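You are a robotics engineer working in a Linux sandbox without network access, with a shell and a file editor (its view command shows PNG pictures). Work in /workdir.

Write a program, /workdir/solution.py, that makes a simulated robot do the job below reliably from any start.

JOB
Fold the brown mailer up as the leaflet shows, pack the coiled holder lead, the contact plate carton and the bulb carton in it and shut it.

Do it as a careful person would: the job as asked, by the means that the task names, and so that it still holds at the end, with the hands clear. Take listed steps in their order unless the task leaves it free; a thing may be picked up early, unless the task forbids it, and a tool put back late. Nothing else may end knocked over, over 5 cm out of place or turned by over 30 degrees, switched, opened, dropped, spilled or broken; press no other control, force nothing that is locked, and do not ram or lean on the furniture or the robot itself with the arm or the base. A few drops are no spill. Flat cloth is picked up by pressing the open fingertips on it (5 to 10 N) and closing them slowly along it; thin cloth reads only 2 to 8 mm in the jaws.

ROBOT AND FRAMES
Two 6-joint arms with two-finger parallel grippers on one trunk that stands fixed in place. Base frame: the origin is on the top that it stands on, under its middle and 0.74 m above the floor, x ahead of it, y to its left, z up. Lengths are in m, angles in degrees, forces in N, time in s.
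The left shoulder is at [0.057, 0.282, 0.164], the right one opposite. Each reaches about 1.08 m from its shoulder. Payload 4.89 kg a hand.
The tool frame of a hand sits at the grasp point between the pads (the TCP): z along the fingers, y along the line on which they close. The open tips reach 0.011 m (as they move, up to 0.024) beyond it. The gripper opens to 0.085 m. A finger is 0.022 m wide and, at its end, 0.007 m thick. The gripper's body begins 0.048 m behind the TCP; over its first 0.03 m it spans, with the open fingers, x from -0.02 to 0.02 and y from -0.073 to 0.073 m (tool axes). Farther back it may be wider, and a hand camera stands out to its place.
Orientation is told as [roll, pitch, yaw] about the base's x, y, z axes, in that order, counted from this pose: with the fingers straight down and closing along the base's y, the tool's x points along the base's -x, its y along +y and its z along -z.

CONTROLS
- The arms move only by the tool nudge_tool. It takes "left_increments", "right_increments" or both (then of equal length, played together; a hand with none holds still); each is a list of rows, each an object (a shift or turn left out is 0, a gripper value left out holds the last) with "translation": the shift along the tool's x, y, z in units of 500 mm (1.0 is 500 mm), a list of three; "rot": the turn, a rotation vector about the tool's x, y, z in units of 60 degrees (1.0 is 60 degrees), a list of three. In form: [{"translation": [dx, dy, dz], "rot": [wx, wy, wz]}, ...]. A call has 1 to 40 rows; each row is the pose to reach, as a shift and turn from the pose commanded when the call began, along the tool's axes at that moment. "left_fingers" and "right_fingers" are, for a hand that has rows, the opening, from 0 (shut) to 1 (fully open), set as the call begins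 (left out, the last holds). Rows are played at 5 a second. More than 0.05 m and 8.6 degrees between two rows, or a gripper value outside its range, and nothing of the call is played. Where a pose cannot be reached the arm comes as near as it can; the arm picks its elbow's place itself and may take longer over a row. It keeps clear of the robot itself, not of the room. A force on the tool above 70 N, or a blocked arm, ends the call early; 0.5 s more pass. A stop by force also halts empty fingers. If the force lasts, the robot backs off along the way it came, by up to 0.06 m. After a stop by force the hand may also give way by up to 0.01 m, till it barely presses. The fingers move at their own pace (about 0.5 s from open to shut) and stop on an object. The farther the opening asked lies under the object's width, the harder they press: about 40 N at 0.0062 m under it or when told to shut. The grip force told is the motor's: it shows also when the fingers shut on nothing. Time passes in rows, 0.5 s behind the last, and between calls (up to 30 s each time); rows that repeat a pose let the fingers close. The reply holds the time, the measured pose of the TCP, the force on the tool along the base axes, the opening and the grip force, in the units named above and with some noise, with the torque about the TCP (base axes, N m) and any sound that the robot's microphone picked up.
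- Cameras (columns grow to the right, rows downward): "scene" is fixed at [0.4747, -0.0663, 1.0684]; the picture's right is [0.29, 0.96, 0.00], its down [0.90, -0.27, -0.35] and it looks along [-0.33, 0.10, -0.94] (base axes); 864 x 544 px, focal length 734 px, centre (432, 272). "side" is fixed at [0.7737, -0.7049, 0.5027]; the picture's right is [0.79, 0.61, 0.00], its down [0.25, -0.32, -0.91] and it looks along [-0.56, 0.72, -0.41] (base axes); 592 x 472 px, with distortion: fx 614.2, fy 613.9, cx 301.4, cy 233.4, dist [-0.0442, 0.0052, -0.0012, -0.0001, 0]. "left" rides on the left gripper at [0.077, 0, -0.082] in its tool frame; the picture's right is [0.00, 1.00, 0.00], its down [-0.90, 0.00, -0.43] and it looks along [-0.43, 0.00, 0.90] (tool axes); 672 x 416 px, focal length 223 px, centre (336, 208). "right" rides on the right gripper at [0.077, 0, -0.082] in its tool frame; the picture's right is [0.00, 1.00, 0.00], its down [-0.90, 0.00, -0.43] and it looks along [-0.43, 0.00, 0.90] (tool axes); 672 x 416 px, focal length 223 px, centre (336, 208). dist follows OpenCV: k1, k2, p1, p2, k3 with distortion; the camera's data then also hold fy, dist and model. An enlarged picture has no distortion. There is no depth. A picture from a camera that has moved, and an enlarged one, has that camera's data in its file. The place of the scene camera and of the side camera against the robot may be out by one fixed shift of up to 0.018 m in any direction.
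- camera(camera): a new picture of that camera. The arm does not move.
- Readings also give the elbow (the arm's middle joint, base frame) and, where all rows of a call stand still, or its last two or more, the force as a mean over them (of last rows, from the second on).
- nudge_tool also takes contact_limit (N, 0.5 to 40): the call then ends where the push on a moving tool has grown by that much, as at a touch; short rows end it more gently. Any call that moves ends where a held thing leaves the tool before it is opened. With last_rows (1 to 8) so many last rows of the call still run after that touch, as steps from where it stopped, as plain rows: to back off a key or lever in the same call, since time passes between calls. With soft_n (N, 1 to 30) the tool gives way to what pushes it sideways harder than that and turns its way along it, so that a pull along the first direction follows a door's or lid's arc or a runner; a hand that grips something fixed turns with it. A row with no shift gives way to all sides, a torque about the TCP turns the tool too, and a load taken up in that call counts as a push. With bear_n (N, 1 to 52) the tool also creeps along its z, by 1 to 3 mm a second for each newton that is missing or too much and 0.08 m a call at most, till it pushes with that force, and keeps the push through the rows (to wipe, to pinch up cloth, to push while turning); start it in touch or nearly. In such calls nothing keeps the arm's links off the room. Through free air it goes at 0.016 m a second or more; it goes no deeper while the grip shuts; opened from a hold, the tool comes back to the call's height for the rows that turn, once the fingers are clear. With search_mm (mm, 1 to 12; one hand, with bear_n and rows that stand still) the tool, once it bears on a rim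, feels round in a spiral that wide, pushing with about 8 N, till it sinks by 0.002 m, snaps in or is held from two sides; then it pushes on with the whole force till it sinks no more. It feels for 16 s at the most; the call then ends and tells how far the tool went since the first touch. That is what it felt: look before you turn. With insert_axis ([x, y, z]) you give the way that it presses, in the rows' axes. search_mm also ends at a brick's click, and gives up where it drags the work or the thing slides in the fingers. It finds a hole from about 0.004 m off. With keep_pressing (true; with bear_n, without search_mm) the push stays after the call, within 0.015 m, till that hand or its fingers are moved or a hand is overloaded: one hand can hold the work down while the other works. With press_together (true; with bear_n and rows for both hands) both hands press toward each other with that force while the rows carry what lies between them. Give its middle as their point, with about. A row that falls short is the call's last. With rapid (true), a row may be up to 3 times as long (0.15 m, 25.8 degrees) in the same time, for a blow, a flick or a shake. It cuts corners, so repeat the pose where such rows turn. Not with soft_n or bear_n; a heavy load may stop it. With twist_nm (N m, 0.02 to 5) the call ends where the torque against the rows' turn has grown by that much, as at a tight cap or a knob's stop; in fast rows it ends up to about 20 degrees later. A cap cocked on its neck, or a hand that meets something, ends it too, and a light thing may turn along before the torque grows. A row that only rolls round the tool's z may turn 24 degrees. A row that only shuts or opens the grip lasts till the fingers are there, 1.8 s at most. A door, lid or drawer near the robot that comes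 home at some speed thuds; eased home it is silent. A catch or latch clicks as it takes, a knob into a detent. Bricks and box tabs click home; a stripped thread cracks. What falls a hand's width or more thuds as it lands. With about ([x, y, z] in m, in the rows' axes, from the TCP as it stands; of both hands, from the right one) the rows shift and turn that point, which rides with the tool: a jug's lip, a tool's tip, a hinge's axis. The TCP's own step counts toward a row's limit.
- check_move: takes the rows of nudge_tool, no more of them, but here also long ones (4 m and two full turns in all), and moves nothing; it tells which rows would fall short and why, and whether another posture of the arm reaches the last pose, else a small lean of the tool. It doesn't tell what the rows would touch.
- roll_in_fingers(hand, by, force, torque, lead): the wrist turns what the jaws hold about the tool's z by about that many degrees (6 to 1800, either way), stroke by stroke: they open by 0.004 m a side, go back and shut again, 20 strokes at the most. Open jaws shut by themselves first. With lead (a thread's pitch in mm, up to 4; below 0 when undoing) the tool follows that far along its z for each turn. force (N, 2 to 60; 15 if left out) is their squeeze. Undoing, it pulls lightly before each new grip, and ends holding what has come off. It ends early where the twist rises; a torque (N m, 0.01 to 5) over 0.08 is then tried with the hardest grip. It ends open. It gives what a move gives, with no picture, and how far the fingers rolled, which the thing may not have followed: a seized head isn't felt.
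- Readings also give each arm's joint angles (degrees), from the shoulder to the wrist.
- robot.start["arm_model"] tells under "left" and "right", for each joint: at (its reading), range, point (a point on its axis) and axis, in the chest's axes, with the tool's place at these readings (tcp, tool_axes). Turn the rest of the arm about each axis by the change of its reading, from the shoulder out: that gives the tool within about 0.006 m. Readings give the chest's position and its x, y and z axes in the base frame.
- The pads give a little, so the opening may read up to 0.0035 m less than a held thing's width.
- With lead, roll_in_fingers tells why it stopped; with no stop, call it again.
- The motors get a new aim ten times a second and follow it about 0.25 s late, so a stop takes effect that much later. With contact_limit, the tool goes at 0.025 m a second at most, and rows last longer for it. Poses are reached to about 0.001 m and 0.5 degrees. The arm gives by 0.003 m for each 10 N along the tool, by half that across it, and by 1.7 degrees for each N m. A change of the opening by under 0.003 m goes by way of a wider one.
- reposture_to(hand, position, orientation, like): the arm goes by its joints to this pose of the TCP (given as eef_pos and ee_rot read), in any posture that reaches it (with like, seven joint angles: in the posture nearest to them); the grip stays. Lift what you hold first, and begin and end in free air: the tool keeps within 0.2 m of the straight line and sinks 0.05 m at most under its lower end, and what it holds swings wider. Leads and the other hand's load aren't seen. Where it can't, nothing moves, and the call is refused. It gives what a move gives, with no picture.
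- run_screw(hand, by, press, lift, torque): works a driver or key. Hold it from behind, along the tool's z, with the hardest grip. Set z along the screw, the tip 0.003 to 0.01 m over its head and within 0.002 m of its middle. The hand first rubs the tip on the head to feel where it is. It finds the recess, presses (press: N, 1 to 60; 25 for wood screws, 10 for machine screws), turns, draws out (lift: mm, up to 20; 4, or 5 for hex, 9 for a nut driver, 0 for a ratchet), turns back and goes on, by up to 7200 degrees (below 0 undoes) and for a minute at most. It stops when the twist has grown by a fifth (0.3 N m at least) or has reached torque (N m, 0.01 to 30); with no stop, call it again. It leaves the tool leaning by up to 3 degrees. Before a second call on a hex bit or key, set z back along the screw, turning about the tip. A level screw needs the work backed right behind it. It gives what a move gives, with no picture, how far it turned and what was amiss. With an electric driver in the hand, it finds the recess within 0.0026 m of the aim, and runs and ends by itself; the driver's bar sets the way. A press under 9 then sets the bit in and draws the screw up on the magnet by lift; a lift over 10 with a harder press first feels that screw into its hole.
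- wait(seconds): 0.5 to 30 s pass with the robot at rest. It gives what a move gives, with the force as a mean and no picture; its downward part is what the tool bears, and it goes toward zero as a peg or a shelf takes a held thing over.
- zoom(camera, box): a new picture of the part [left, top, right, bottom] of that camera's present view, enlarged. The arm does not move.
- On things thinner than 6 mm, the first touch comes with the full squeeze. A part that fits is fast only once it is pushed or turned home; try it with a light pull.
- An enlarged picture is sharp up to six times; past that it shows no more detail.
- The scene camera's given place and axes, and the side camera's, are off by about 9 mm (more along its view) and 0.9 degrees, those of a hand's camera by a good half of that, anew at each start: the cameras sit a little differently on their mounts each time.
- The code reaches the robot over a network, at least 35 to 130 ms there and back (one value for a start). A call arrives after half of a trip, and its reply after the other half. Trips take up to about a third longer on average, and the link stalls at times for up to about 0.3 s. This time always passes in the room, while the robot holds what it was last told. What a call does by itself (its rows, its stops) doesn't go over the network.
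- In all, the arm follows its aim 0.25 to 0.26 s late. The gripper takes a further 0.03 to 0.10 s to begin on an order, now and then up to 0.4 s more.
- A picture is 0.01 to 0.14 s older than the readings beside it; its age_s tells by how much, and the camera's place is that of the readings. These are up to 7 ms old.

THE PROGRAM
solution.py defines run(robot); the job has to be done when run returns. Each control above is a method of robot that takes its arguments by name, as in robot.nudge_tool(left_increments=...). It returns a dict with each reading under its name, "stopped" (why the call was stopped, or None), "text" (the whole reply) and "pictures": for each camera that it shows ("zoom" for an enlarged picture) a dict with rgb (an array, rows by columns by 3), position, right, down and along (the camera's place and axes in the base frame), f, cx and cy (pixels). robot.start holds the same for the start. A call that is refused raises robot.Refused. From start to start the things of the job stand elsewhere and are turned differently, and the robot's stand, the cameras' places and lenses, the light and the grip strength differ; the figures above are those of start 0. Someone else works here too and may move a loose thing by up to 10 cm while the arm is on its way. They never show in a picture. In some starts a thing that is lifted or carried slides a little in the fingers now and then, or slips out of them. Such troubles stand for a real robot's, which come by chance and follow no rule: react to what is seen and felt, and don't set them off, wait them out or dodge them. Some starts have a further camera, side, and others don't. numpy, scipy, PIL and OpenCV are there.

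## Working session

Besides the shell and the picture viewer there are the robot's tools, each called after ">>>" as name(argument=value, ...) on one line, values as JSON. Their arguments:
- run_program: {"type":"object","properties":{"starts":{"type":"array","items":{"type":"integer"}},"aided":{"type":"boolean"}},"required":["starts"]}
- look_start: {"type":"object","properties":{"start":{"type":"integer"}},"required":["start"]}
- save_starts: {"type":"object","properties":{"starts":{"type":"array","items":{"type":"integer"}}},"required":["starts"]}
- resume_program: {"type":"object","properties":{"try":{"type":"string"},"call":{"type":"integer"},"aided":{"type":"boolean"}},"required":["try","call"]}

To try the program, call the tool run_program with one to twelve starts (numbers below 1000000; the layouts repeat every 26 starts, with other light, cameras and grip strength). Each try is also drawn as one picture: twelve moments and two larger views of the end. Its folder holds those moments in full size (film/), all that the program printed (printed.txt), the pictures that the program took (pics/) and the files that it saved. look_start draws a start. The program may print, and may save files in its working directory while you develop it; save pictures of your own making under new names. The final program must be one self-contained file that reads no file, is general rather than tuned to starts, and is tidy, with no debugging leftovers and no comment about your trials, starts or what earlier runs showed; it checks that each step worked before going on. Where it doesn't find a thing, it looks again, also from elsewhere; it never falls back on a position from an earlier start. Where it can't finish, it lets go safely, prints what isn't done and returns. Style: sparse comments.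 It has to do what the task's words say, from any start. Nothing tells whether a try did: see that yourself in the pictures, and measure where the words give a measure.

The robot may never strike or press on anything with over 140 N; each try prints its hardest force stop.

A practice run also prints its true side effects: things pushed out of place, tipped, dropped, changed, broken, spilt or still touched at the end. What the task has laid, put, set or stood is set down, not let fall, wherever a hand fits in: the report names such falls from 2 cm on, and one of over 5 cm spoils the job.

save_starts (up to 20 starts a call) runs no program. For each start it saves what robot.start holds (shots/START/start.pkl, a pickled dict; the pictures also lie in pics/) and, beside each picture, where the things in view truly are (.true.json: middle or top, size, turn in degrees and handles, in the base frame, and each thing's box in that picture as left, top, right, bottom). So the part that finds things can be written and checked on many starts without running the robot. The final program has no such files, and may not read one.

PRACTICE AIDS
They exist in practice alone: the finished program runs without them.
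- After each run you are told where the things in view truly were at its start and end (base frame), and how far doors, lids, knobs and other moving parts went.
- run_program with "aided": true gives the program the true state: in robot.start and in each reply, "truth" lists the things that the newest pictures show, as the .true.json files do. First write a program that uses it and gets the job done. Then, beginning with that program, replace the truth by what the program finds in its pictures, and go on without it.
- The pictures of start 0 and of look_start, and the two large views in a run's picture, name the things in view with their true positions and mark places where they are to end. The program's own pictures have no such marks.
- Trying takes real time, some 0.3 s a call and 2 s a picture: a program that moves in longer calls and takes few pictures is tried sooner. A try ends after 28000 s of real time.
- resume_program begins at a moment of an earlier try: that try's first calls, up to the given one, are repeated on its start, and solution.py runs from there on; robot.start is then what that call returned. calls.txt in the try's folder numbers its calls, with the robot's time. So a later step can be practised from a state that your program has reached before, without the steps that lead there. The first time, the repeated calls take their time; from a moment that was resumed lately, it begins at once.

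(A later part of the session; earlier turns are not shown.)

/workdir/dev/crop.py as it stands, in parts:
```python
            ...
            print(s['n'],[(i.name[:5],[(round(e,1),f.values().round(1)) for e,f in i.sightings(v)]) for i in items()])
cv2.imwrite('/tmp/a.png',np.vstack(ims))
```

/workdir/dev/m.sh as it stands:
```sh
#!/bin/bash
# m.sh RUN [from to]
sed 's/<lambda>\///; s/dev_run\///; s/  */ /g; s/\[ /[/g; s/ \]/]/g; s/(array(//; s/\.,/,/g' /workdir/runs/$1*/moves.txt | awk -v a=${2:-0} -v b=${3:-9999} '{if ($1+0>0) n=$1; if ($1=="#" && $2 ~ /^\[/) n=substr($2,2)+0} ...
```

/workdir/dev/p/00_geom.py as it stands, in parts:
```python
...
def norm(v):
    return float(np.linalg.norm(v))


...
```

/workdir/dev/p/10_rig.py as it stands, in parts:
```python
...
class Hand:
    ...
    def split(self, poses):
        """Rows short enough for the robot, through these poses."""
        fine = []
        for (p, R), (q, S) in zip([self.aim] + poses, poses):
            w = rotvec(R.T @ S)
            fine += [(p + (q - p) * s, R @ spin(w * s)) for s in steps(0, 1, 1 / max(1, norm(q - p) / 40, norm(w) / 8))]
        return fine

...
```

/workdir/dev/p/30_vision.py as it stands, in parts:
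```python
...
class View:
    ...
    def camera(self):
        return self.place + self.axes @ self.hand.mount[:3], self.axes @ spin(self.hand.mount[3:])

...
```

View /workdir/runs/081_start52016/film.png

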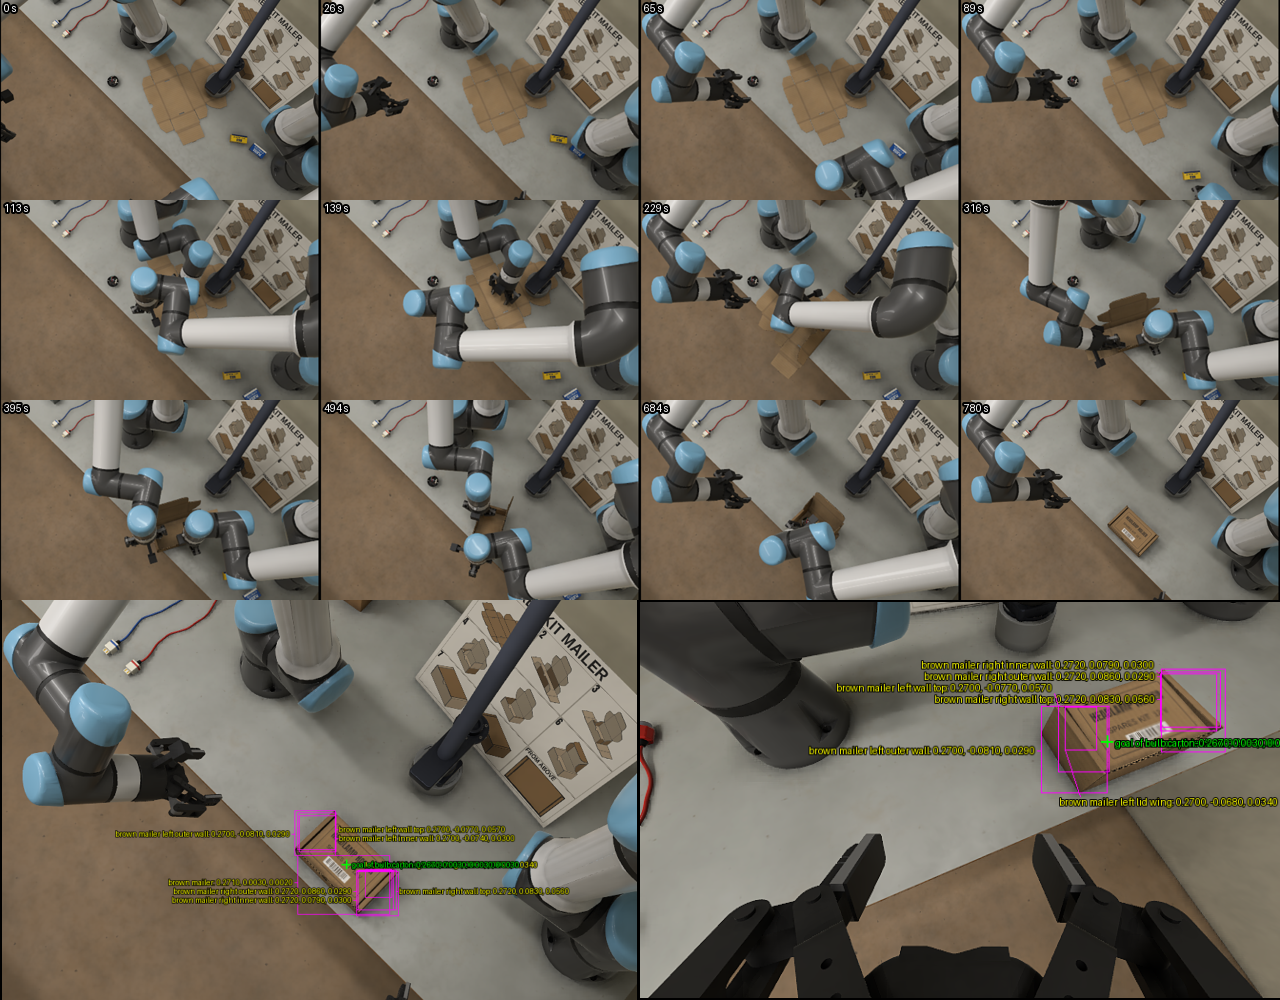

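```bash
cd /workdir && cat > dev/ends.py <<'E'
"""ends.py RUN : the last picture of the right camera of each try, enlarged on the mailer"""
import sys,glob,cv2,numpy as np,json
ims=[]
for run in sorted(glob.glob(f'/workdir/runs/{sys.argv[1]}*'),key=lambda r:int(r.split('start')[1])):
    f=sorted(glob.glob(run+'/pics/*_right.png'),key=lambda p:int(p.split('/')[-1].split('_')[0]))[-1]
    im=cv2.imread(f)[10:220,340:640]; im=cv2.resize(im,(420,294),interpolation=cv2.INTER_CUBIC)
    cv2.putText(im,run.split('start')[1],(5,18),0,.6,(0,255,255),2); ims.append(im)
while len(ims)%3: ims.append(ims[0]*0)
cv2.imwrite('/tmp/a.png',np.vstack([np.hstack(ims[r:r+3]) for r in range(0,len(ims),3)]))
E
python3 dev/ends.py 081; sed -n 75,125p runs/081_start52016/calls.txt | tr '\n' ';' | cut -c1-1500; cat runs/081_start52016/printed.txt
```

```text
75 94.1 s camera;76 94.2 s camera;77 94.5 s check_move;78 97.9 s nudge_tool;79 98.0 s camera;80 98.1 s camera;81 99.4 s nudge_tool;82 101.0 s nudge_tool;83 103.2 s nudge_tool;84 105.4 s nudge_tool;85 107.6 s nudge_tool;86 107.6 s camera;87 112.5 s nudge_tool;88 113.5 s nudge_tool;89 116.1 s nudge_tool;90 117.3 s nudge_tool;91 118.5 s nudge_tool;92 119.7 s nudge_tool;93 120.9 s nudge_tool;94 122.1 s nudge_tool;95 123.5 s nudge_tool;96 124.9 s nudge_tool;97 126.3 s nudge_tool;98 127.7 s nudge_tool;99 129.1 s nudge_tool;100 130.4 s nudge_tool;101 131.7 s nudge_tool;102 133.2 s nudge_tool;103 134.9 s nudge_tool;104 136.3 s nudge_tool;105 137.3 s nudge_tool;106 139.1 s nudge_tool;107 140.1 s nudge_tool;108 144.9 s nudge_tool;109 145.7 s nudge_tool;110 149.1 s nudge_tool;111 149.2 s camera;112 149.3 s camera;113 153.9 s camera;114 154.0 s camera;115 154.3 s check_move;116 157.7 s nudge_tool;117 157.8 s camera;118 157.9 s camera;119 159.1 s nudge_tool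;120 160.7 s nudge_tool;121 163.4 s nudge_tool;122 165.6 s nudge_tool;123 168.3 s nudge_tool;124 168.4 s camera;125 173.3 s nudge_tool;
Trying to raise the front wall: the left hand was stopped in row 4 (right hand): the force on the tool passed its limit at 70 N (the readings are from after the stop).
The mailer is folded, packed and shut.
```

View /tmp/a.png

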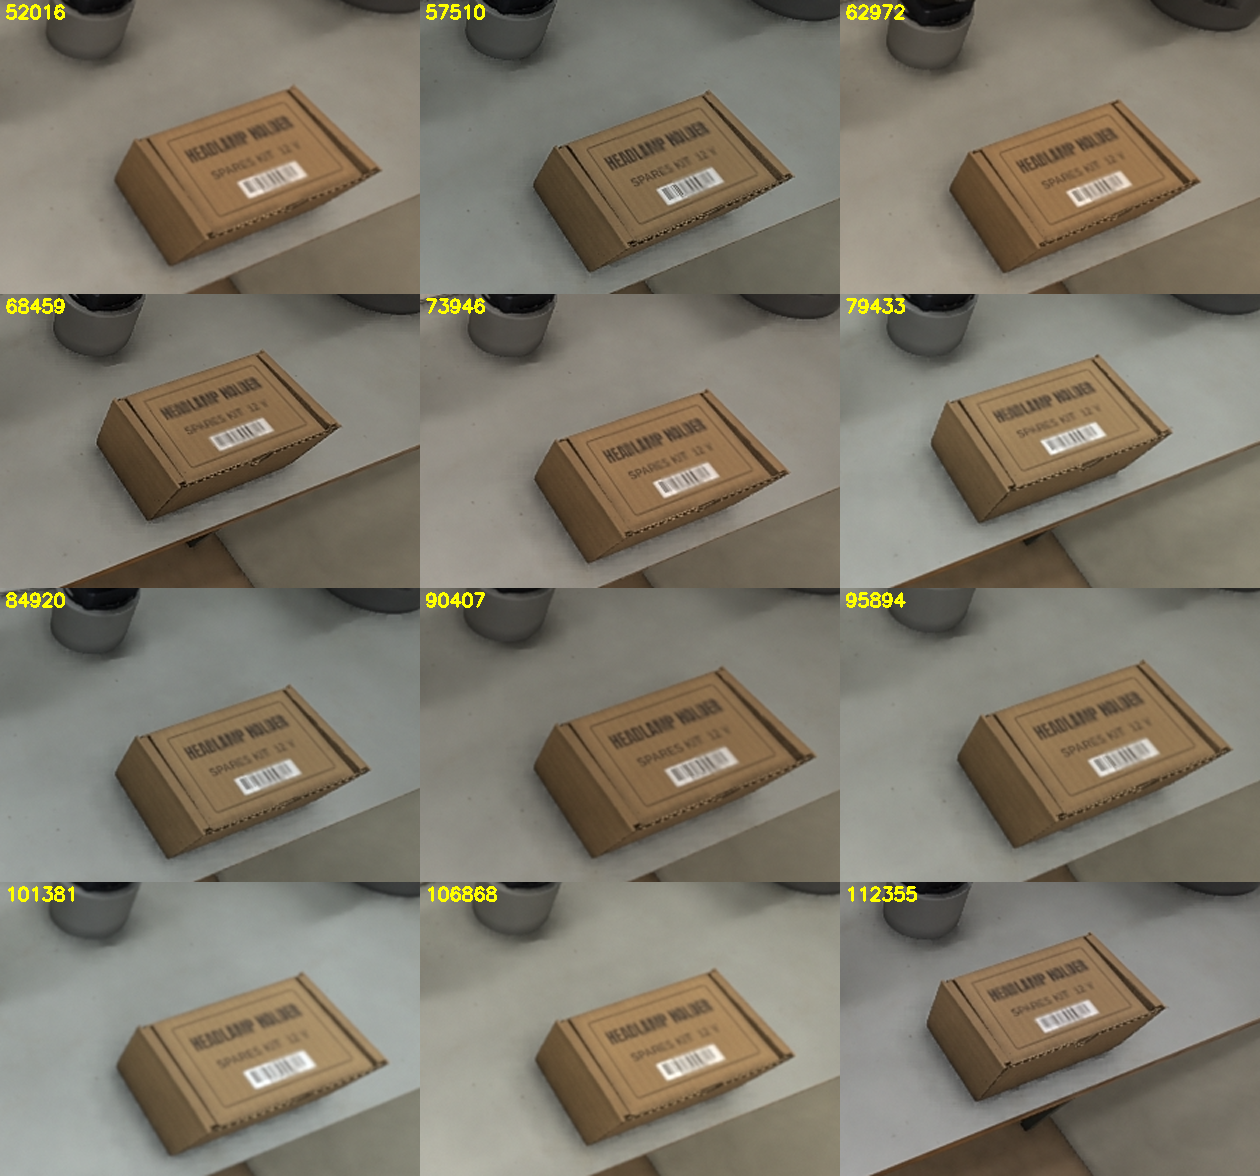

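```bash
cd /workdir && W=150 dev/m.sh 074_start16 60 100 | grep -v '^#' | grep -e pin -e prise -e scoop | cut -c1-150; python3 - <<'E'
import glob,re,numpy as np
for run in sorted(glob.glob('/workdir/runs/07[4679]*')):
    rows=[]
    for l in open(run+'/moves.txt'):
        if re.search(r'pin/press|prise_front|scoop_front',l):
            m=re.search(r' r \[[^\]]*\] F\[([^\]]*)\]',l)
            if m: rows.append((l.split()[1].split('/')[-1],np.linalg.norm(np.array(m.group(1).split(),float))))
    if rows:
        print(run[14:],*[f"{k}:{max([f for n,f in rows if n==k],default=0):.0f}" for k in ('press','prise_front','scoop_front')],end=' | ')
E
```

```text
074_start16 press:39 prise_front:39 scoop_front:39 | 074_start18 press:40 prise_front:40 scoop_front:41 | 074_start22 press:41 prise_front:41 scoop_front:42 | 074_start24 press:40 prise_front:40 scoop_front:41 | 074_start25 press:37 prise_front:38 scoop_front:39 | 074_start33 press:39 prise_front:39 scoop_front:39 | 076_start1040 press:39 prise_front:40 scoop_front:40 | 076_start2081 press:40 prise_front:40 scoop_front:40 | 076_start3122 press:38 prise_front:39 scoop_front:39 | 076_start4163 press:40 prise_front:40 scoop_front:40 | 076_start5204 press:36 prise_front:38 scoop_front:38 | 076_start6245 press:40 prise_front:41 scoop_front:42 | 076_start7286 press:40 prise_front:42 scoop_front:41 | 076_start8327 press:36 prise_front:37 scoop_front:37 | 077_start13003 press:37 prise_front:38 scoop_front:38 | 077_start14048 press:40 prise_front:41 scoop_front:43 | 077_start16130 press:39 prise_front:39 scoop_front:39 | 077_start17171 press:38 prise_front:40 scoop_front:40 | 077_start18212 press:38 prise_front:40 scoop_front:40 | 077_start19253 press:38 prise_front:39 scoop_front:38 | 077_start20294 press:38 prise_front:39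 scoop_front:39 | 079_start31215 press:37 prise_front:38 scoop_front:38 | 079_start33141 press:38 prise_front:38 scoop_front:38 | 079_start34104 press:38 prise_front:38 scoop_front:39 | 079_start35067 press:39 prise_front:39 scoop_front:40 | 079_start36030 press:39 prise_front:41 scoop_front:40 | 079_start36993 press:39 prise_front:39 scoop_front:39 | 079_start37956 press:40 prise_front:40 scoop_front:40 | 079_start38919 press:39 prise_front:39 scoop_front:40 | 079_start39882 press:39 prise_front:40 scoop_front:40 | 079_start40845 press:36 prise_front:40 scoop_front:39 | 
```

```bash
cd /workdir && cat > solution.py <<'E'
def run(robot):
    s = robot.start
    print(s.get('stopped'))
    for k in s:
        if k.startswith(('left_', 'right_')) and 'elbow' not in k:
            print(k, s[k])
    for c in ('scene', 'side', 'left', 'right'):
        try:
            r = robot.camera(camera=c)
        except Exception as e:
            continue
    print([(t['name'][13:], t.get('now'), t['centre']) for t in r['truth'] if 'front wall' in t['name'] or t['name'] == 'brown mailer'])
E
```

```text
(no output)
```

>>> resume_program(try="081_start52016", call=103, aided=true)

```text
start 52016: the program ran to its end; ended at 135 s after 4 calls; force stops 1, the hardest at 70 N; side effects: kit box is still touched; picture: runs/082_start52016/film.png
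truly, at the start (base frame, m): brown mailer middle [0.157, -0.097, 0.002], turned 67.0 degrees; coiled holder lead middle [0.29, -0.326, 0.009], turned -149.0 degrees; brown mailer inside top [0.154, -0.095, 0.003], turned 67.0 degrees; contact plate carton middle [0.094, 0.285, 0.01], turned -87.0 degrees; bulb carton middle [0.112, 0.203, 0.014], turned -55.0 degrees; brown mailer right inner wall middle [0.225, 0.061, 0.002], turned to -0.0 degrees (shut 90.0, open 0.0); brown mailer right front ear middle [0.269, -0.033, 0.002], turned to -0.0 degrees (shut 90.0, open 0.0); brown mailer right wall top middle [0.213, 0.034, 0.002], turned to -0.0 degrees (shut 90.0, open 0.0)
truly, at the end (base frame, m): brown mailer middle [0.143, -0.091, 0.002], turned 69.0 degrees; coiled holder lead middle [0.29, -0.326, 0.009], turned -149.0 degrees; brown mailer inside top [0.14, -0.089, 0.003], turned 69.0 degrees; contact plate carton middle [0.237, 0.371, 0.01], turned -15.0 degrees; bulb carton middle [0.235, 0.272, 0.014], turned -40.0 degrees; brown mailer front wall middle [0.215, -0.119, 0.011], turned to 20.3 degrees (shut 90.0, open 0.0); brown mailer back wall middle [0.07, -0.062, 0.002], turned to 0.2 degrees (shut 90.0, open 0.0); brown mailer right front ear middle [0.251, -0.023, 0.011], turned to 0.0 degrees (shut 90.0, open 0.0); brown mailer right outer wall middle [0.184, 0.012, 0.002], turned to 0.7 degrees (shut 90.0, open 0.0); brown mailer right back ear middle [0.108, 0.033, 0.002], turned to 0.5 degrees (shut 90.0, open 0.0); brown mailer left outer wall middle [0.103, -0.194, 0.002], turned to 0.7 degrees (shut 90.0, open 0.0); brown mailer right wall top middle [0.195, 0.041, 0.002], turned to -0.1 degrees (shut 90.0, open 0.0); brown mailer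 left back ear middle [0.034, -0.158, 0.002], turned to 0.4 degrees (shut 90.0, open 0.0); brown mailer left front ear middle [0.177, -0.214, 0.011], turned to 0.0 degrees (shut 90.0, open 0.0); brown mailer lid middle [-0.002, -0.034, 0.002], turned to -0.3 degrees (shut 90.0, open 0.0); brown mailer left wall top middle [0.091, -0.223, 0.002], turned to -0.0 degrees (shut 90.0, open 0.0)
truly, parts that move: brown mailer right inner wall turns from 90 (shut) to 0 (open) degrees: -0 at the start, -0 to -0 on the way, -0 at the end; brown mailer right front ear turns from 90 (shut) to 0 (open) degrees: -0 at the start, -0 to -0 on the way, 0 at the end; brown mailer right wall top turns from 90 (shut) to 0 (open) degrees: -0 at the start, -0.1 to -0 on the way, -0.1 at the end; brown mailer left front ear turns from 90 (shut) to 0 (open) degrees: -0 at the start, -0 to -0 on the way, 0 at the end; brown mailer front wall turns from 90 (shut) to 0 (open) degrees: 0 at the start, 0 to 48.2 on the way, 20.3 at the end; brown mailer left outer wall turns from 90 (shut) to 0 (open) degrees: -0 at the start, -0 to 0.8 on the way, 0.7 at the end; brown mailer left wall top turns from 90 (shut) to 0 (open) degrees: -0 at the start, -0 to -0 on the way, -0 at the end; brown mailer left inner wall turns from 90 (shut) to 0 (open) degrees: -0 at the start, -0 to -0 on the way, -0 at the end
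stopped in row 4 (right hand): the force on the tool passed its limit at 70 N (the readings are from after the stop); the commanded pose is now the measured one
left_eef_pos [0.2512, -0.0987, 0.0619]
left_ee_rot [-32.9, -0.1, -112.7]
left_force [-0.5, 0.3, 0.5]
left_moment [-0.01, 0.0, 0.01]
left_opening 0.028
left_grip_force 0.1
left_joint angles [49.3, 31.1, 0.0, 91.8, 92.9, 75.8, -67.2]
right_eef_pos [0.1445, -0.0754, 0.0265]
right_ee_rot [0.0, -14.9, 1.6]
right_force [0.4, 1.2, 3.7]
right_moment [0.07, 0.02, -0.03]
right_opening 0.0454
right_grip_force 0.5
right_joint angles [63.3, 3.1, 0.0, 147.3, 157.5, 103.1, 60.9]
[('', None, [0.143, -0.091, 0.002]), ('front wall', 20.3, [0.215, -0.119, 0.011])]
```

```bash
cd /workdir && cp solution.py dev/probe_stop.py && cp dev/final_v1.py solution.py && cmp solution.py runs/081_start52016/solution.py && echo restored; ls runs/082_start52016/pics | tail -12
```

```text
restored
126_scene.json
126_scene.png
127_side.json
127_side.png
128_left.json
128_left.png
129_right.json
129_right.png
```

View /workdir/runs/082_start52016/film.png

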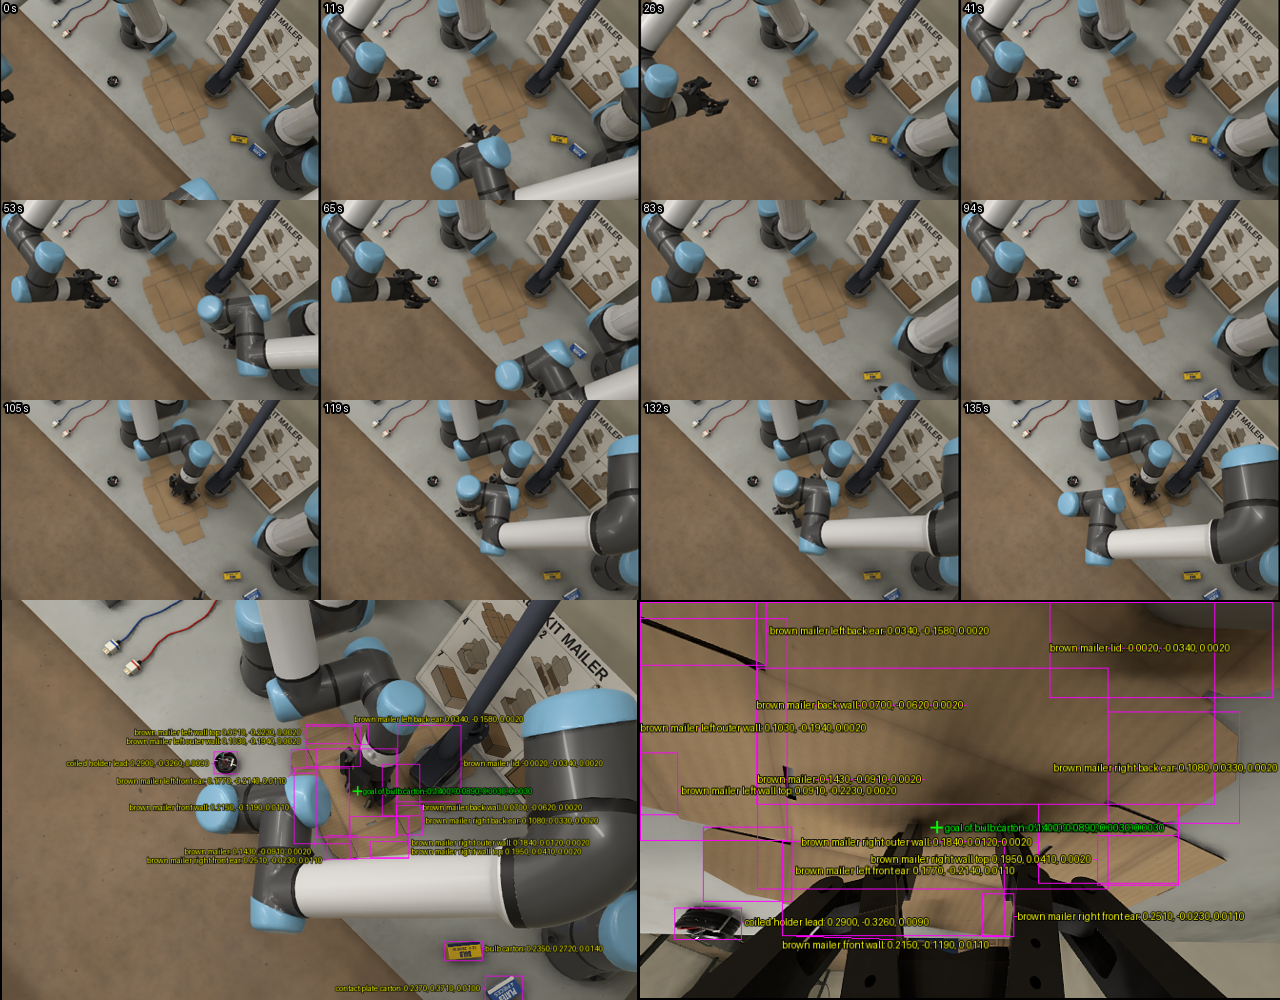

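```bash
cd /workdir && cp dev/probe_stop.py solution.py && sed -i "s/if k.startswith(('left_', 'right_')) and 'elbow' not in k:/if k.startswith(('left_', 'right_')) and any(w in k for w in ('pos', 'rot', 'force', 'opening')):/; s/('scene', 'side', 'left', 'right')/('right',)/" solution.py && cat solution.py
```

```text
def run(robot):
    s = robot.start
    print(s.get('stopped'))
    for k in s:
        if k.startswith(('left_', 'right_')) and any(w in k for w in ('pos', 'rot', 'force', 'opening')):
            print(k, s[k])
    for c in ('right',):
        try:
            r = robot.camera(camera=c)
        except Exception as e:
            continue
    print([(t['name'][13:], t.get('now'), t['centre']) for t in r['truth'] if 'front wall' in t['name'] or t['name'] == 'brown mailer'])
```

>>> resume_program(try="081_start52016", call=101, aided=true)

```text
start 52016: the program ran to its end; ended at 132 s after 1 calls; force stops 0; side effects: kit box is still touched; picture: runs/083_start52016/film.png
truly, at the start (base frame, m): brown mailer middle [0.157, -0.097, 0.002], turned 67.0 degrees; coiled holder lead middle [0.29, -0.326, 0.009], turned -149.0 degrees; brown mailer inside top [0.154, -0.095, 0.003], turned 67.0 degrees; contact plate carton middle [0.094, 0.285, 0.01], turned -87.0 degrees; bulb carton middle [0.112, 0.203, 0.014], turned -55.0 degrees; brown mailer right inner wall middle [0.225, 0.061, 0.002], turned to -0.0 degrees (shut 90.0, open 0.0); brown mailer right front ear middle [0.269, -0.033, 0.002], turned to -0.0 degrees (shut 90.0, open 0.0); brown mailer right wall top middle [0.213, 0.034, 0.002], turned to -0.0 degrees (shut 90.0, open 0.0)
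truly, at the end (base frame, m): brown mailer middle [0.156, -0.094, 0.002], turned 68.0 degrees; coiled holder lead middle [0.29, -0.326, 0.009], turned -149.0 degrees; brown mailer inside top [0.152, -0.093, 0.003], turned 68.0 degrees; contact plate carton middle [0.237, 0.371, 0.01], turned -15.0 degrees; bulb carton middle [0.235, 0.272, 0.014], turned -40.0 degrees; brown mailer back wall middle [0.083, -0.064, 0.002], turned to 0.0 degrees (shut 90.0, open 0.0); brown mailer front wall middle [0.227, -0.124, 0.011], turned to 20.4 degrees (shut 90.0, open 0.0); brown mailer right outer wall middle [0.198, 0.008, 0.002], turned to 0.0 degrees (shut 90.0, open 0.0); brown mailer right front ear middle [0.265, -0.029, 0.011], turned to 0.0 degrees (shut 90.0, open 0.0); brown mailer right back ear middle [0.123, 0.03, 0.002], turned to 0.0 degrees (shut 90.0, open 0.0); brown mailer left outer wall middle [0.114, -0.197, 0.002], turned to 0.0 degrees (shut 90.0, open 0.0); brown mailer right wall top middle [0.21, 0.037, 0.002], turned to -0.0 degrees (shut 90.0, open 0.0); brown mailer left back ear middle [0.045, -0.159, 0.002], turned to 0.0 degrees (shut 90.0, open 0.0); brown mailer lid middle [0.011, -0.035, 0.002], turned to -0.0 degrees (shut 90.0, open 0.0); brown mailer left front ear middle [0.187, -0.218, 0.011], turned to 0.0 degrees (shut 90.0, open 0.0); brown mailer left wall top middle [0.102, -0.226, 0.002], turned to -0.0 degrees (shut 90.0, open 0.0)
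truly, parts that move: brown mailer right inner wall turns from 90 (shut) to 0 (open) degrees: -0 at the start, -0 to -0 on the way, -0 at the end; brown mailer right front ear turns from 90 (shut) to 0 (open) degrees: -0 at the start, -0 to -0 on the way, 0 at the end; brown mailer right wall top turns from 90 (shut) to 0 (open) degrees: -0 at the start, -0 to -0 on the way, -0 at the end; brown mailer left front ear turns from 90 (shut) to 0 (open) degrees: -0 at the start, -0 to -0 on the way, 0 at the end; brown mailer front wall turns from 90 (shut) to 0 (open) degrees: 0 at the start, 0 to 48.2 on the way, 20.4 at the end; brown mailer left outer wall turns from 90 (shut) to 0 (open) degrees: -0 at the start, -0 to -0 on the way, 0 at the end; brown mailer left wall top turns from 90 (shut) to 0 (open) degrees: -0 at the start, -0 to -0 on the way, -0 at the end; brown mailer left inner wall turns from 90 (shut) to 0 (open) degrees: -0 at the start, -0 to -0 on the way, -0 at the end
None
left_eef_pos [0.2808, -0.1101, 0.0707]
left_ee_rot [-0.2, 0.3, -113.1]
left_force [-0.5, 0.1, 0.6]
left_opening 0.0
left_grip_force 33.8
right_eef_pos [0.1455, -0.0758, 0.0256]
right_ee_rot [0.0, -15.6, 2.1]
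right_force [-6.1, -1.7, 35.9]
right_opening 0.0478
right_grip_force 9.5
[('', None, [0.156, -0.094, 0.002]), ('front wall', 20.4, [0.227, -0.124, 0.011])]
```

>>> resume_program(try="081_start52016", call=86, aided=true)

```text
start 52016: the program ran to its end; ended at 108 s after 1 calls; force stops 0; side effects: kit box is still touched; picture: runs/084_start52016/film.png
truly, at the start (base frame, m): brown mailer middle [0.157, -0.097, 0.002], turned 67.0 degrees; coiled holder lead middle [0.29, -0.326, 0.009], turned -149.0 degrees; brown mailer inside top [0.154, -0.095, 0.003], turned 67.0 degrees; contact plate carton middle [0.094, 0.285, 0.01], turned -87.0 degrees; bulb carton middle [0.112, 0.203, 0.014], turned -55.0 degrees; brown mailer right inner wall middle [0.225, 0.061, 0.002], turned to -0.0 degrees (shut 90.0, open 0.0); brown mailer right front ear middle [0.269, -0.033, 0.002], turned to -0.0 degrees (shut 90.0, open 0.0); brown mailer right wall top middle [0.213, 0.034, 0.002], turned to -0.0 degrees (shut 90.0, open 0.0)
truly, at the end (base frame, m): brown mailer middle [0.158, -0.096, 0.002], turned 67.0 degrees; coiled holder lead middle [0.29, -0.326, 0.009], turned -149.0 degrees; brown mailer inside top [0.154, -0.094, 0.003], turned 67.0 degrees; contact plate carton middle [0.237, 0.371, 0.01], turned -15.0 degrees; bulb carton middle [0.235, 0.272, 0.014], turned -40.0 degrees; brown mailer back wall middle [0.085, -0.065, 0.002], turned to 0.0 degrees (shut 90.0, open 0.0); brown mailer front wall middle [0.23, -0.127, 0.002], turned to 0.0 degrees (shut 90.0, open 0.0); brown mailer right outer wall middle [0.201, 0.006, 0.002], turned to 0.0 degrees (shut 90.0, open 0.0); brown mailer right back ear middle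 [0.126, 0.028, 0.002], turned to 0.0 degrees (shut 90.0, open 0.0); brown mailer left outer wall middle [0.114, -0.198, 0.002], turned to 0.0 degrees (shut 90.0, open 0.0); brown mailer right wall top middle [0.213, 0.035, 0.002], turned to -0.0 degrees (shut 90.0, open 0.0); brown mailer right front ear middle [0.269, -0.032, 0.002], turned to 0.0 degrees (shut 90.0, open 0.0); brown mailer left back ear middle [0.046, -0.16, 0.002], turned to 0.0 degrees (shut 90.0, open 0.0); brown mailer lid middle [0.014, -0.035, 0.002], turned to -0.0 degrees (shut 90.0, open 0.0); brown mailer left front ear middle [0.189, -0.221, 0.002], turned to 0.0 degrees (shut 90.0, open 0.0); brown mailer left wall top middle [0.102, -0.227, 0.002], turned to -0.0 degrees (shut 90.0, open 0.0)
truly, parts that move: brown mailer right inner wall turns from 90 (shut) to 0 (open) degrees: -0 at the start, -0 to -0 on the way, -0 at the end; brown mailer right front ear turns from 90 (shut) to 0 (open) degrees: -0 at the start, -0 to -0 on the way, 0 at the end; brown mailer right wall top turns from 90 (shut) to 0 (open) degrees: -0 at the start, -0 to -0 on the way, -0 at the end; brown mailer left front ear turns from 90 (shut) to 0 (open) degrees: -0 at the start, -0 to -0 on the way, 0 at the end; brown mailer front wall turns from 90 (shut) to 0 (open) degrees: 0 at the start, 0 to 0 on the way, 0 at the end; brown mailer left outer wall turns from 90 (shut) to 0 (open) degrees: -0 at the start, -0 to -0 on the way, 0 at the end; brown mailer left wall top turns from 90 (shut) to 0 (open) degrees: -0 at the start, -0 to -0 on the way, -0 at the end; brown mailer left inner wall turns from 90 (shut) to 0 (open) degrees: -0 at the start, -0 to -0 on the way, -0 at the end
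None
left_eef_pos [0.3561, 0.2676, 0.1575]
left_ee_rot [-0.2, 45.6, 21.9]
left_force [0.1, 0.9, 0.4]
left_opening 0.0849
left_grip_force 0.0
right_eef_pos [0.1471, -0.0768, 0.0256]
right_ee_rot [-0.3, -15.9, 1.7]
right_force [-0.6, -5.3, 35.6]
right_opening 0.0478
right_grip_force 10.6
[('', None, [0.158, -0.096, 0.002]), ('front wall', 0.0, [0.23, -0.127, 0.002])]
```

```bash
cd /workdir && cp dev/final_v1.py solution.py && cmp solution.py runs/081_start52016/solution.py && echo restored
```

```text
restored
```

```bash
cd /workdir && cmp solution.py dev/final_v1.py && cmp solution.py runs/081_start52016/solution.py && echo same && wc -l solution.py && python3 - <<'E'
base=[10,11,12,13,14,15,17,18,19,20,21,22]
out=[]
k=4600
for l in base:
    out.append(k*26+l); k+=211
print(out,[o%26 for o in out])
E
```

```text
same
1446 solution.py
[119610, 125097, 130584, 136071, 141558, 147045, 152533, 158020, 163507, 168994, 174481, 179968] [10, 11, 12, 13, 14, 15, 17, 18, 19, 20, 21, 22]
```

>>> run_program(starts=[119610,125097,130584,136071,141558,147045,152533,158020,163507,168994,174481,179968])

```text
start 119610: the program ran to its end; ended at 786 s after 450 calls; force stops 0; side effects: none; picture: runs/085_start119610/film.png
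truly, at the start (base frame, m): brown mailer middle [0.199, -0.047, 0.002], turned 126.0 degrees; coiled holder lead middle [0.17, -0.282, 0.009], turned 52.0 degrees; brown mailer inside top [0.195, -0.049, 0.003], turned 126.0 degrees; contact plate carton middle [0.25, 0.259, 0.01], turned 82.0 degrees; bulb carton middle [0.256, 0.163, 0.014], turned -53.0 degrees; brown mailer left inner wall middle [0.3, -0.186, 0.002], turned to -0.0 degrees (shut 90.0, open 0.0); brown mailer left front ear middle [0.322, -0.084, 0.002], turned to -0.0 degrees (shut 90.0, open 0.0); brown mailer left wall top middle [0.282, -0.161, 0.002], turned to -0.0 degrees (shut 90.0, open 0.0)
truly, at the end (base frame, m): brown mailer middle [0.273, 0.001, 0.002], turned 90.0 degrees; coiled holder lead middle [0.259, -0.037, 0.012], turned 27.0 degrees; brown mailer inside top [0.269, 0.001, 0.003], turned 90.0 degrees; contact plate carton middle [0.261, 0.041, 0.013], turned 2.0 degrees; bulb carton middle [0.269, 0.005, 0.017], turned 1.0 degrees; brown mailer left wall top middle [0.273, -0.079, 0.057], turned to 90.0 degrees (shut 90.0, open 0.0); brown mailer right wall top middle [0.272, 0.081, 0.057], turned to 90.7 degrees (shut 90.0, open 0.0); brown mailer left front ear middle [0.303, -0.079, 0.028], turned to 90.0 degrees (shut 90.0, open 0.0); brown mailer right front ear middle [0.302, 0.081, 0.028], turned to 89.5 degrees (shut 90.0, open 0.0); brown mailer left outer wall middle [0.273, -0.083, 0.029], turned to 89.5 degrees (shut 90.0, open 0.0); brown mailer right outer wall middle [0.272, 0.084, 0.029], turned to 89.5 degrees (shut 90.0, open 0.0); brown mailer left inner wall middle [0.273, -0.075, 0.03], turned to 89.3 degrees (shut 90.0, open 0.0); brown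 mailer right inner wall middle [0.272, 0.077, 0.03], turned to 88.5 degrees (shut 90.0, open 0.0); brown mailer left lid wing middle [0.272, -0.07, 0.035], turned to 94.3 degrees (shut 90.0, open 0.0); brown mailer right lid wing middle [0.272, 0.071, 0.035], turned to 94.3 degrees (shut 90.0, open 0.0); brown mailer left back ear middle [0.244, -0.079, 0.027], turned to 89.7 degrees (shut 90.0, open 0.0)
truly, parts that move: brown mailer left inner wall turns from 90 (shut) to 0 (open) degrees: -0 at the start, -0 to 109.7 on the way, 89.3 at the end; brown mailer left front ear turns from 90 (shut) to 0 (open) degrees: -0 at the start, -14.7 to 169.2 on the way, 90 at the end; brown mailer left wall top turns from 90 (shut) to 0 (open) degrees: -0 at the start, -0 to 93.3 on the way, 90 at the end; brown mailer left outer wall turns from 90 (shut) to 0 (open) degrees: -0 at the start, -2.4 to 91 on the way, 89.5 at the end; brown mailer left back ear turns from 90 (shut) to 0 (open) degrees: 0 at the start, -7.2 to 159.6 on the way, 89.7 at the end; brown mailer left lid wing turns from 90 (shut) to 0 (open) degrees: 0 at the start, -9.4 to 171.8 on the way, 94.3 at the end; brown mailer back wall turns from 90 (shut) to 0 (open) degrees: -0 at the start, -0.2 to 140.1 on the way, 91.4 at the end; brown mailer front wall turns from 90 (shut) to 0 (open) degrees: 0 at the start, 0 to 143.5 on the way, 89 at the end
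The mailer is folded, packed and shut.

start 125097: the program ran to its end; ended at 702 s after 392 calls; force stops 0; side effects: none; picture: runs/085_start125097/film.png
truly, at the start (base frame, m): brown mailer middle [0.183, -0.003, 0.002], turned 101.0 degrees; coiled holder lead middle [0.233, -0.263, 0.009], turned -46.0 degrees; brown mailer inside top [0.179, -0.004, 0.003], turned 101.0 degrees; contact plate carton middle [0.264, 0.269, 0.01], turned 152.0 degrees; bulb carton middle [0.279, 0.168, 0.014], turned 156.0 degrees; brown mailer left front ear middle [0.278, -0.089, 0.002], turned to -0.0 degrees (shut 90.0, open 0.0); brown mailer front wall middle [0.26, 0.012, 0.002], turned to 0.0 degrees (shut 90.0, open 0.0); brown mailer left inner wall middle [0.215, -0.172, 0.002], turned to -0.0 degrees (shut 90.0, open 0.0); brown mailer left wall top middle [0.209, -0.142, 0.002], turned to -0.0 degrees (shut 90.0, open 0.0); brown mailer left outer wall middle [0.204, -0.112, 0.002], turned to -0.0 degrees (shut 90.0, open 0.0)
truly, at the end (base frame, m): brown mailer middle [0.274, 0.005, 0.002], turned 90.0 degrees; coiled holder lead middle [0.261, -0.034, 0.012], turned -71.0 degrees; brown mailer inside top [0.27, 0.005, 0.003], turned 90.0 degrees; contact plate carton middle [0.265, 0.049, 0.013], turned 179.0 degrees; bulb carton middle [0.268, 0.004, 0.017], turned -179.0 degrees; brown mailer right wall top middle [0.274, 0.085, 0.056], turned to 91.4 degrees (shut 90.0, open 0.0); brown mailer right front ear middle [0.303, 0.085, 0.028], turned to 89.4 degrees (shut 90.0, open 0.0); brown mailer left wall top middle [0.274, -0.075, 0.057], turned to 89.7 degrees (shut 90.0, open 0.0); brown mailer right outer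 wall middle [0.274, 0.089, 0.029], turned to 89.5 degrees (shut 90.0, open 0.0); brown mailer left front ear middle [0.303, -0.075, 0.028], turned to 90.0 degrees (shut 90.0, open 0.0); brown mailer right inner wall middle [0.274, 0.082, 0.03], turned to 87.8 degrees (shut 90.0, open 0.0); brown mailer right lid wing middle [0.273, 0.076, 0.035], turned to 92.2 degrees (shut 90.0, open 0.0); brown mailer left outer wall middle [0.274, -0.078, 0.029], turned to 89.5 degrees (shut 90.0, open 0.0); brown mailer left inner wall middle [0.274, -0.071, 0.03], turned to 89.5 degrees (shut 90.0, open 0.0); brown mailer right back ear middle [0.245, 0.085, 0.027], turned to 89.4 degrees (shut 90.0, open 0.0); brown mailer left lid wing middle [0.273, -0.066, 0.035], turned to 92.8 degrees (shut 90.0, open 0.0)
truly, parts that move: brown mailer left front ear turns from 90 (shut) to 0 (open) degrees: -0 at the start, -13.5 to 172 on the way, 90 at the end; brown mailer front wall turns from 90 (shut) to 0 (open) degrees: 0 at the start, 0 to 142.9 on the way, 89 at the end; brown mailer left inner wall turns from 90 (shut) to 0 (open) degrees: -0 at the start, -0 to 110.6 on the way, 89.5 at the end; brown mailer left wall top turns from 90 (shut) to 0 (open) degrees: -0 at the start, -0 to 92.6 on the way, 89.7 at the end; brown mailer left outer wall turns from 90 (shut) to 0 (open) degrees: -0 at the start, -2.4 to 91 on the way, 89.5 at the end; brown mailer left back ear turns from 90 (shut) to 0 (open) degrees: 0 at the start, -6 to 159.9 on the way, 90 at the end; brown mailer left lid wing turns from 90 (shut) to 0 (open) degrees: 0 at the start, -7.3 to 170.2 on the way, 92.8 at the end; brown mailer back wall turns from 90 (shut) to 0 (open) degrees: -0 at the start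, -0 to 139.3 on the way, 91.4 at the end
The mailer is folded, packed and shut.

start 130584: the program ran to its end; ended at 772 s after 441 calls; force stops 0; side effects: none; picture: runs/085_start130584/film.png
truly, at the start (base frame, m): brown mailer middle [0.159, -0.015, 0.002], turned 96.0 degrees; coiled holder lead middle [0.273, -0.226, 0.009], turned -159.0 degrees; brown mailer inside top [0.155, -0.016, 0.003], turned 96.0 degrees; contact plate carton middle [0.157, 0.271, 0.01], turned -76.0 degrees; bulb carton middle [0.073, 0.25, 0.014], turned 2.0 degrees
truly, at the end (base frame, m): brown mailer middle [0.27, 0.001, 0.002], turned 90.0 degrees; coiled holder lead middle [0.257, -0.038, 0.012], turned 173.0 degrees; brown mailer inside top [0.266, 0.001, 0.003], turned 90.0 degrees; contact plate carton middle [0.262, 0.045, 0.013], turned 3.0 degrees; bulb carton middle [0.263, 0.0, 0.017], turned 0.0 degrees; brown mailer right wall top middle [0.27, 0.081, 0.057], turned to 90.9 degrees (shut 90.0, open 0.0); brown mailer right front ear middle [0.299, 0.081, 0.028], turned to 89.5 degrees (shut 90.0, open 0.0); brown mailer left wall top middle [0.269, -0.08, 0.057], turned to 89.8 degrees (shut 90.0, open 0.0); brown mailer right outer wall middle [0.27, 0.084, 0.029], turned to 89.5 degrees (shut 90.0, open 0.0); brown mailer left front ear middle [0.298, -0.079, 0.028], turned to 90.0 degrees (shut 90.0, open 0.0); brown mailer right inner wall middle [0.27, 0.077, 0.03], turned to 88.4 degrees (shut 90.0, open 0.0); brown mailer left outer wall middle [0.269, -0.083, 0.029], turned to 89.5 degrees (shut 90.0, open 0.0); brown mailer right lid wing middle [0.269, 0.071, 0.035], turned to 94.4 degrees (shut 90.0, open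 0.0); brown mailer left inner wall middle [0.269, -0.076, 0.03], turned to 89.5 degrees (shut 90.0, open 0.0); brown mailer left lid wing middle [0.268, -0.07, 0.035], turned to 93.2 degrees (shut 90.0, open 0.0); brown mailer right back ear middle [0.241, 0.081, 0.028], turned to 89.4 degrees (shut 90.0, open 0.0)
truly, parts that move: brown mailer left front ear turns from 90 (shut) to 0 (open) degrees: -0 at the start, -15 to 167 on the way, 90 at the end; brown mailer left inner wall turns from 90 (shut) to 0 (open) degrees: -0 at the start, -1.1 to 109.3 on the way, 89.5 at the end; brown mailer left wall top turns from 90 (shut) to 0 (open) degrees: -0 at the start, -1.6 to 93.4 on the way, 89.8 at the end; brown mailer left outer wall turns from 90 (shut) to 0 (open) degrees: -0 at the start, -2.5 to 90.9 on the way, 89.5 at the end; brown mailer front wall turns from 90 (shut) to 0 (open) degrees: 0 at the start, 0 to 143.6 on the way, 90.2 at the end; brown mailer left back ear turns from 90 (shut) to 0 (open) degrees: 0 at the start, -8.4 to 166.3 on the way, 89.8 at the end; brown mailer back wall turns from 90 (shut) to 0 (open) degrees: -0 at the start, -0 to 141.2 on the way, 90.2 at the end; brown mailer left lid wing turns from 90 (shut) to 0 (open) degrees: 0 at the start, -5.7 to 169.9 on the way, 93.2 at the end
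The mailer is folded, packed and shut.

start 136071: the program ran to its end; ended at 784 s after 425 calls; force stops 0; side effects: none; picture: runs/085_start136071/film.png
truly, at the start (base frame, m): brown mailer middle [0.157, -0.02, 0.002], turned 109.0 degrees; coiled holder lead middle [0.136, -0.281, 0.009], turned 105.0 degrees; brown mailer inside top [0.153, -0.021, 0.003], turned 109.0 degrees; contact plate carton middle [0.032, 0.294, 0.01], turned 9.0 degrees; bulb carton middle [0.253, 0.176, 0.014], turned -143.0 degrees; brown mailer left front ear middle [0.264, -0.091, 0.002], turned to -0.0 degrees (shut 90.0, open 0.0)
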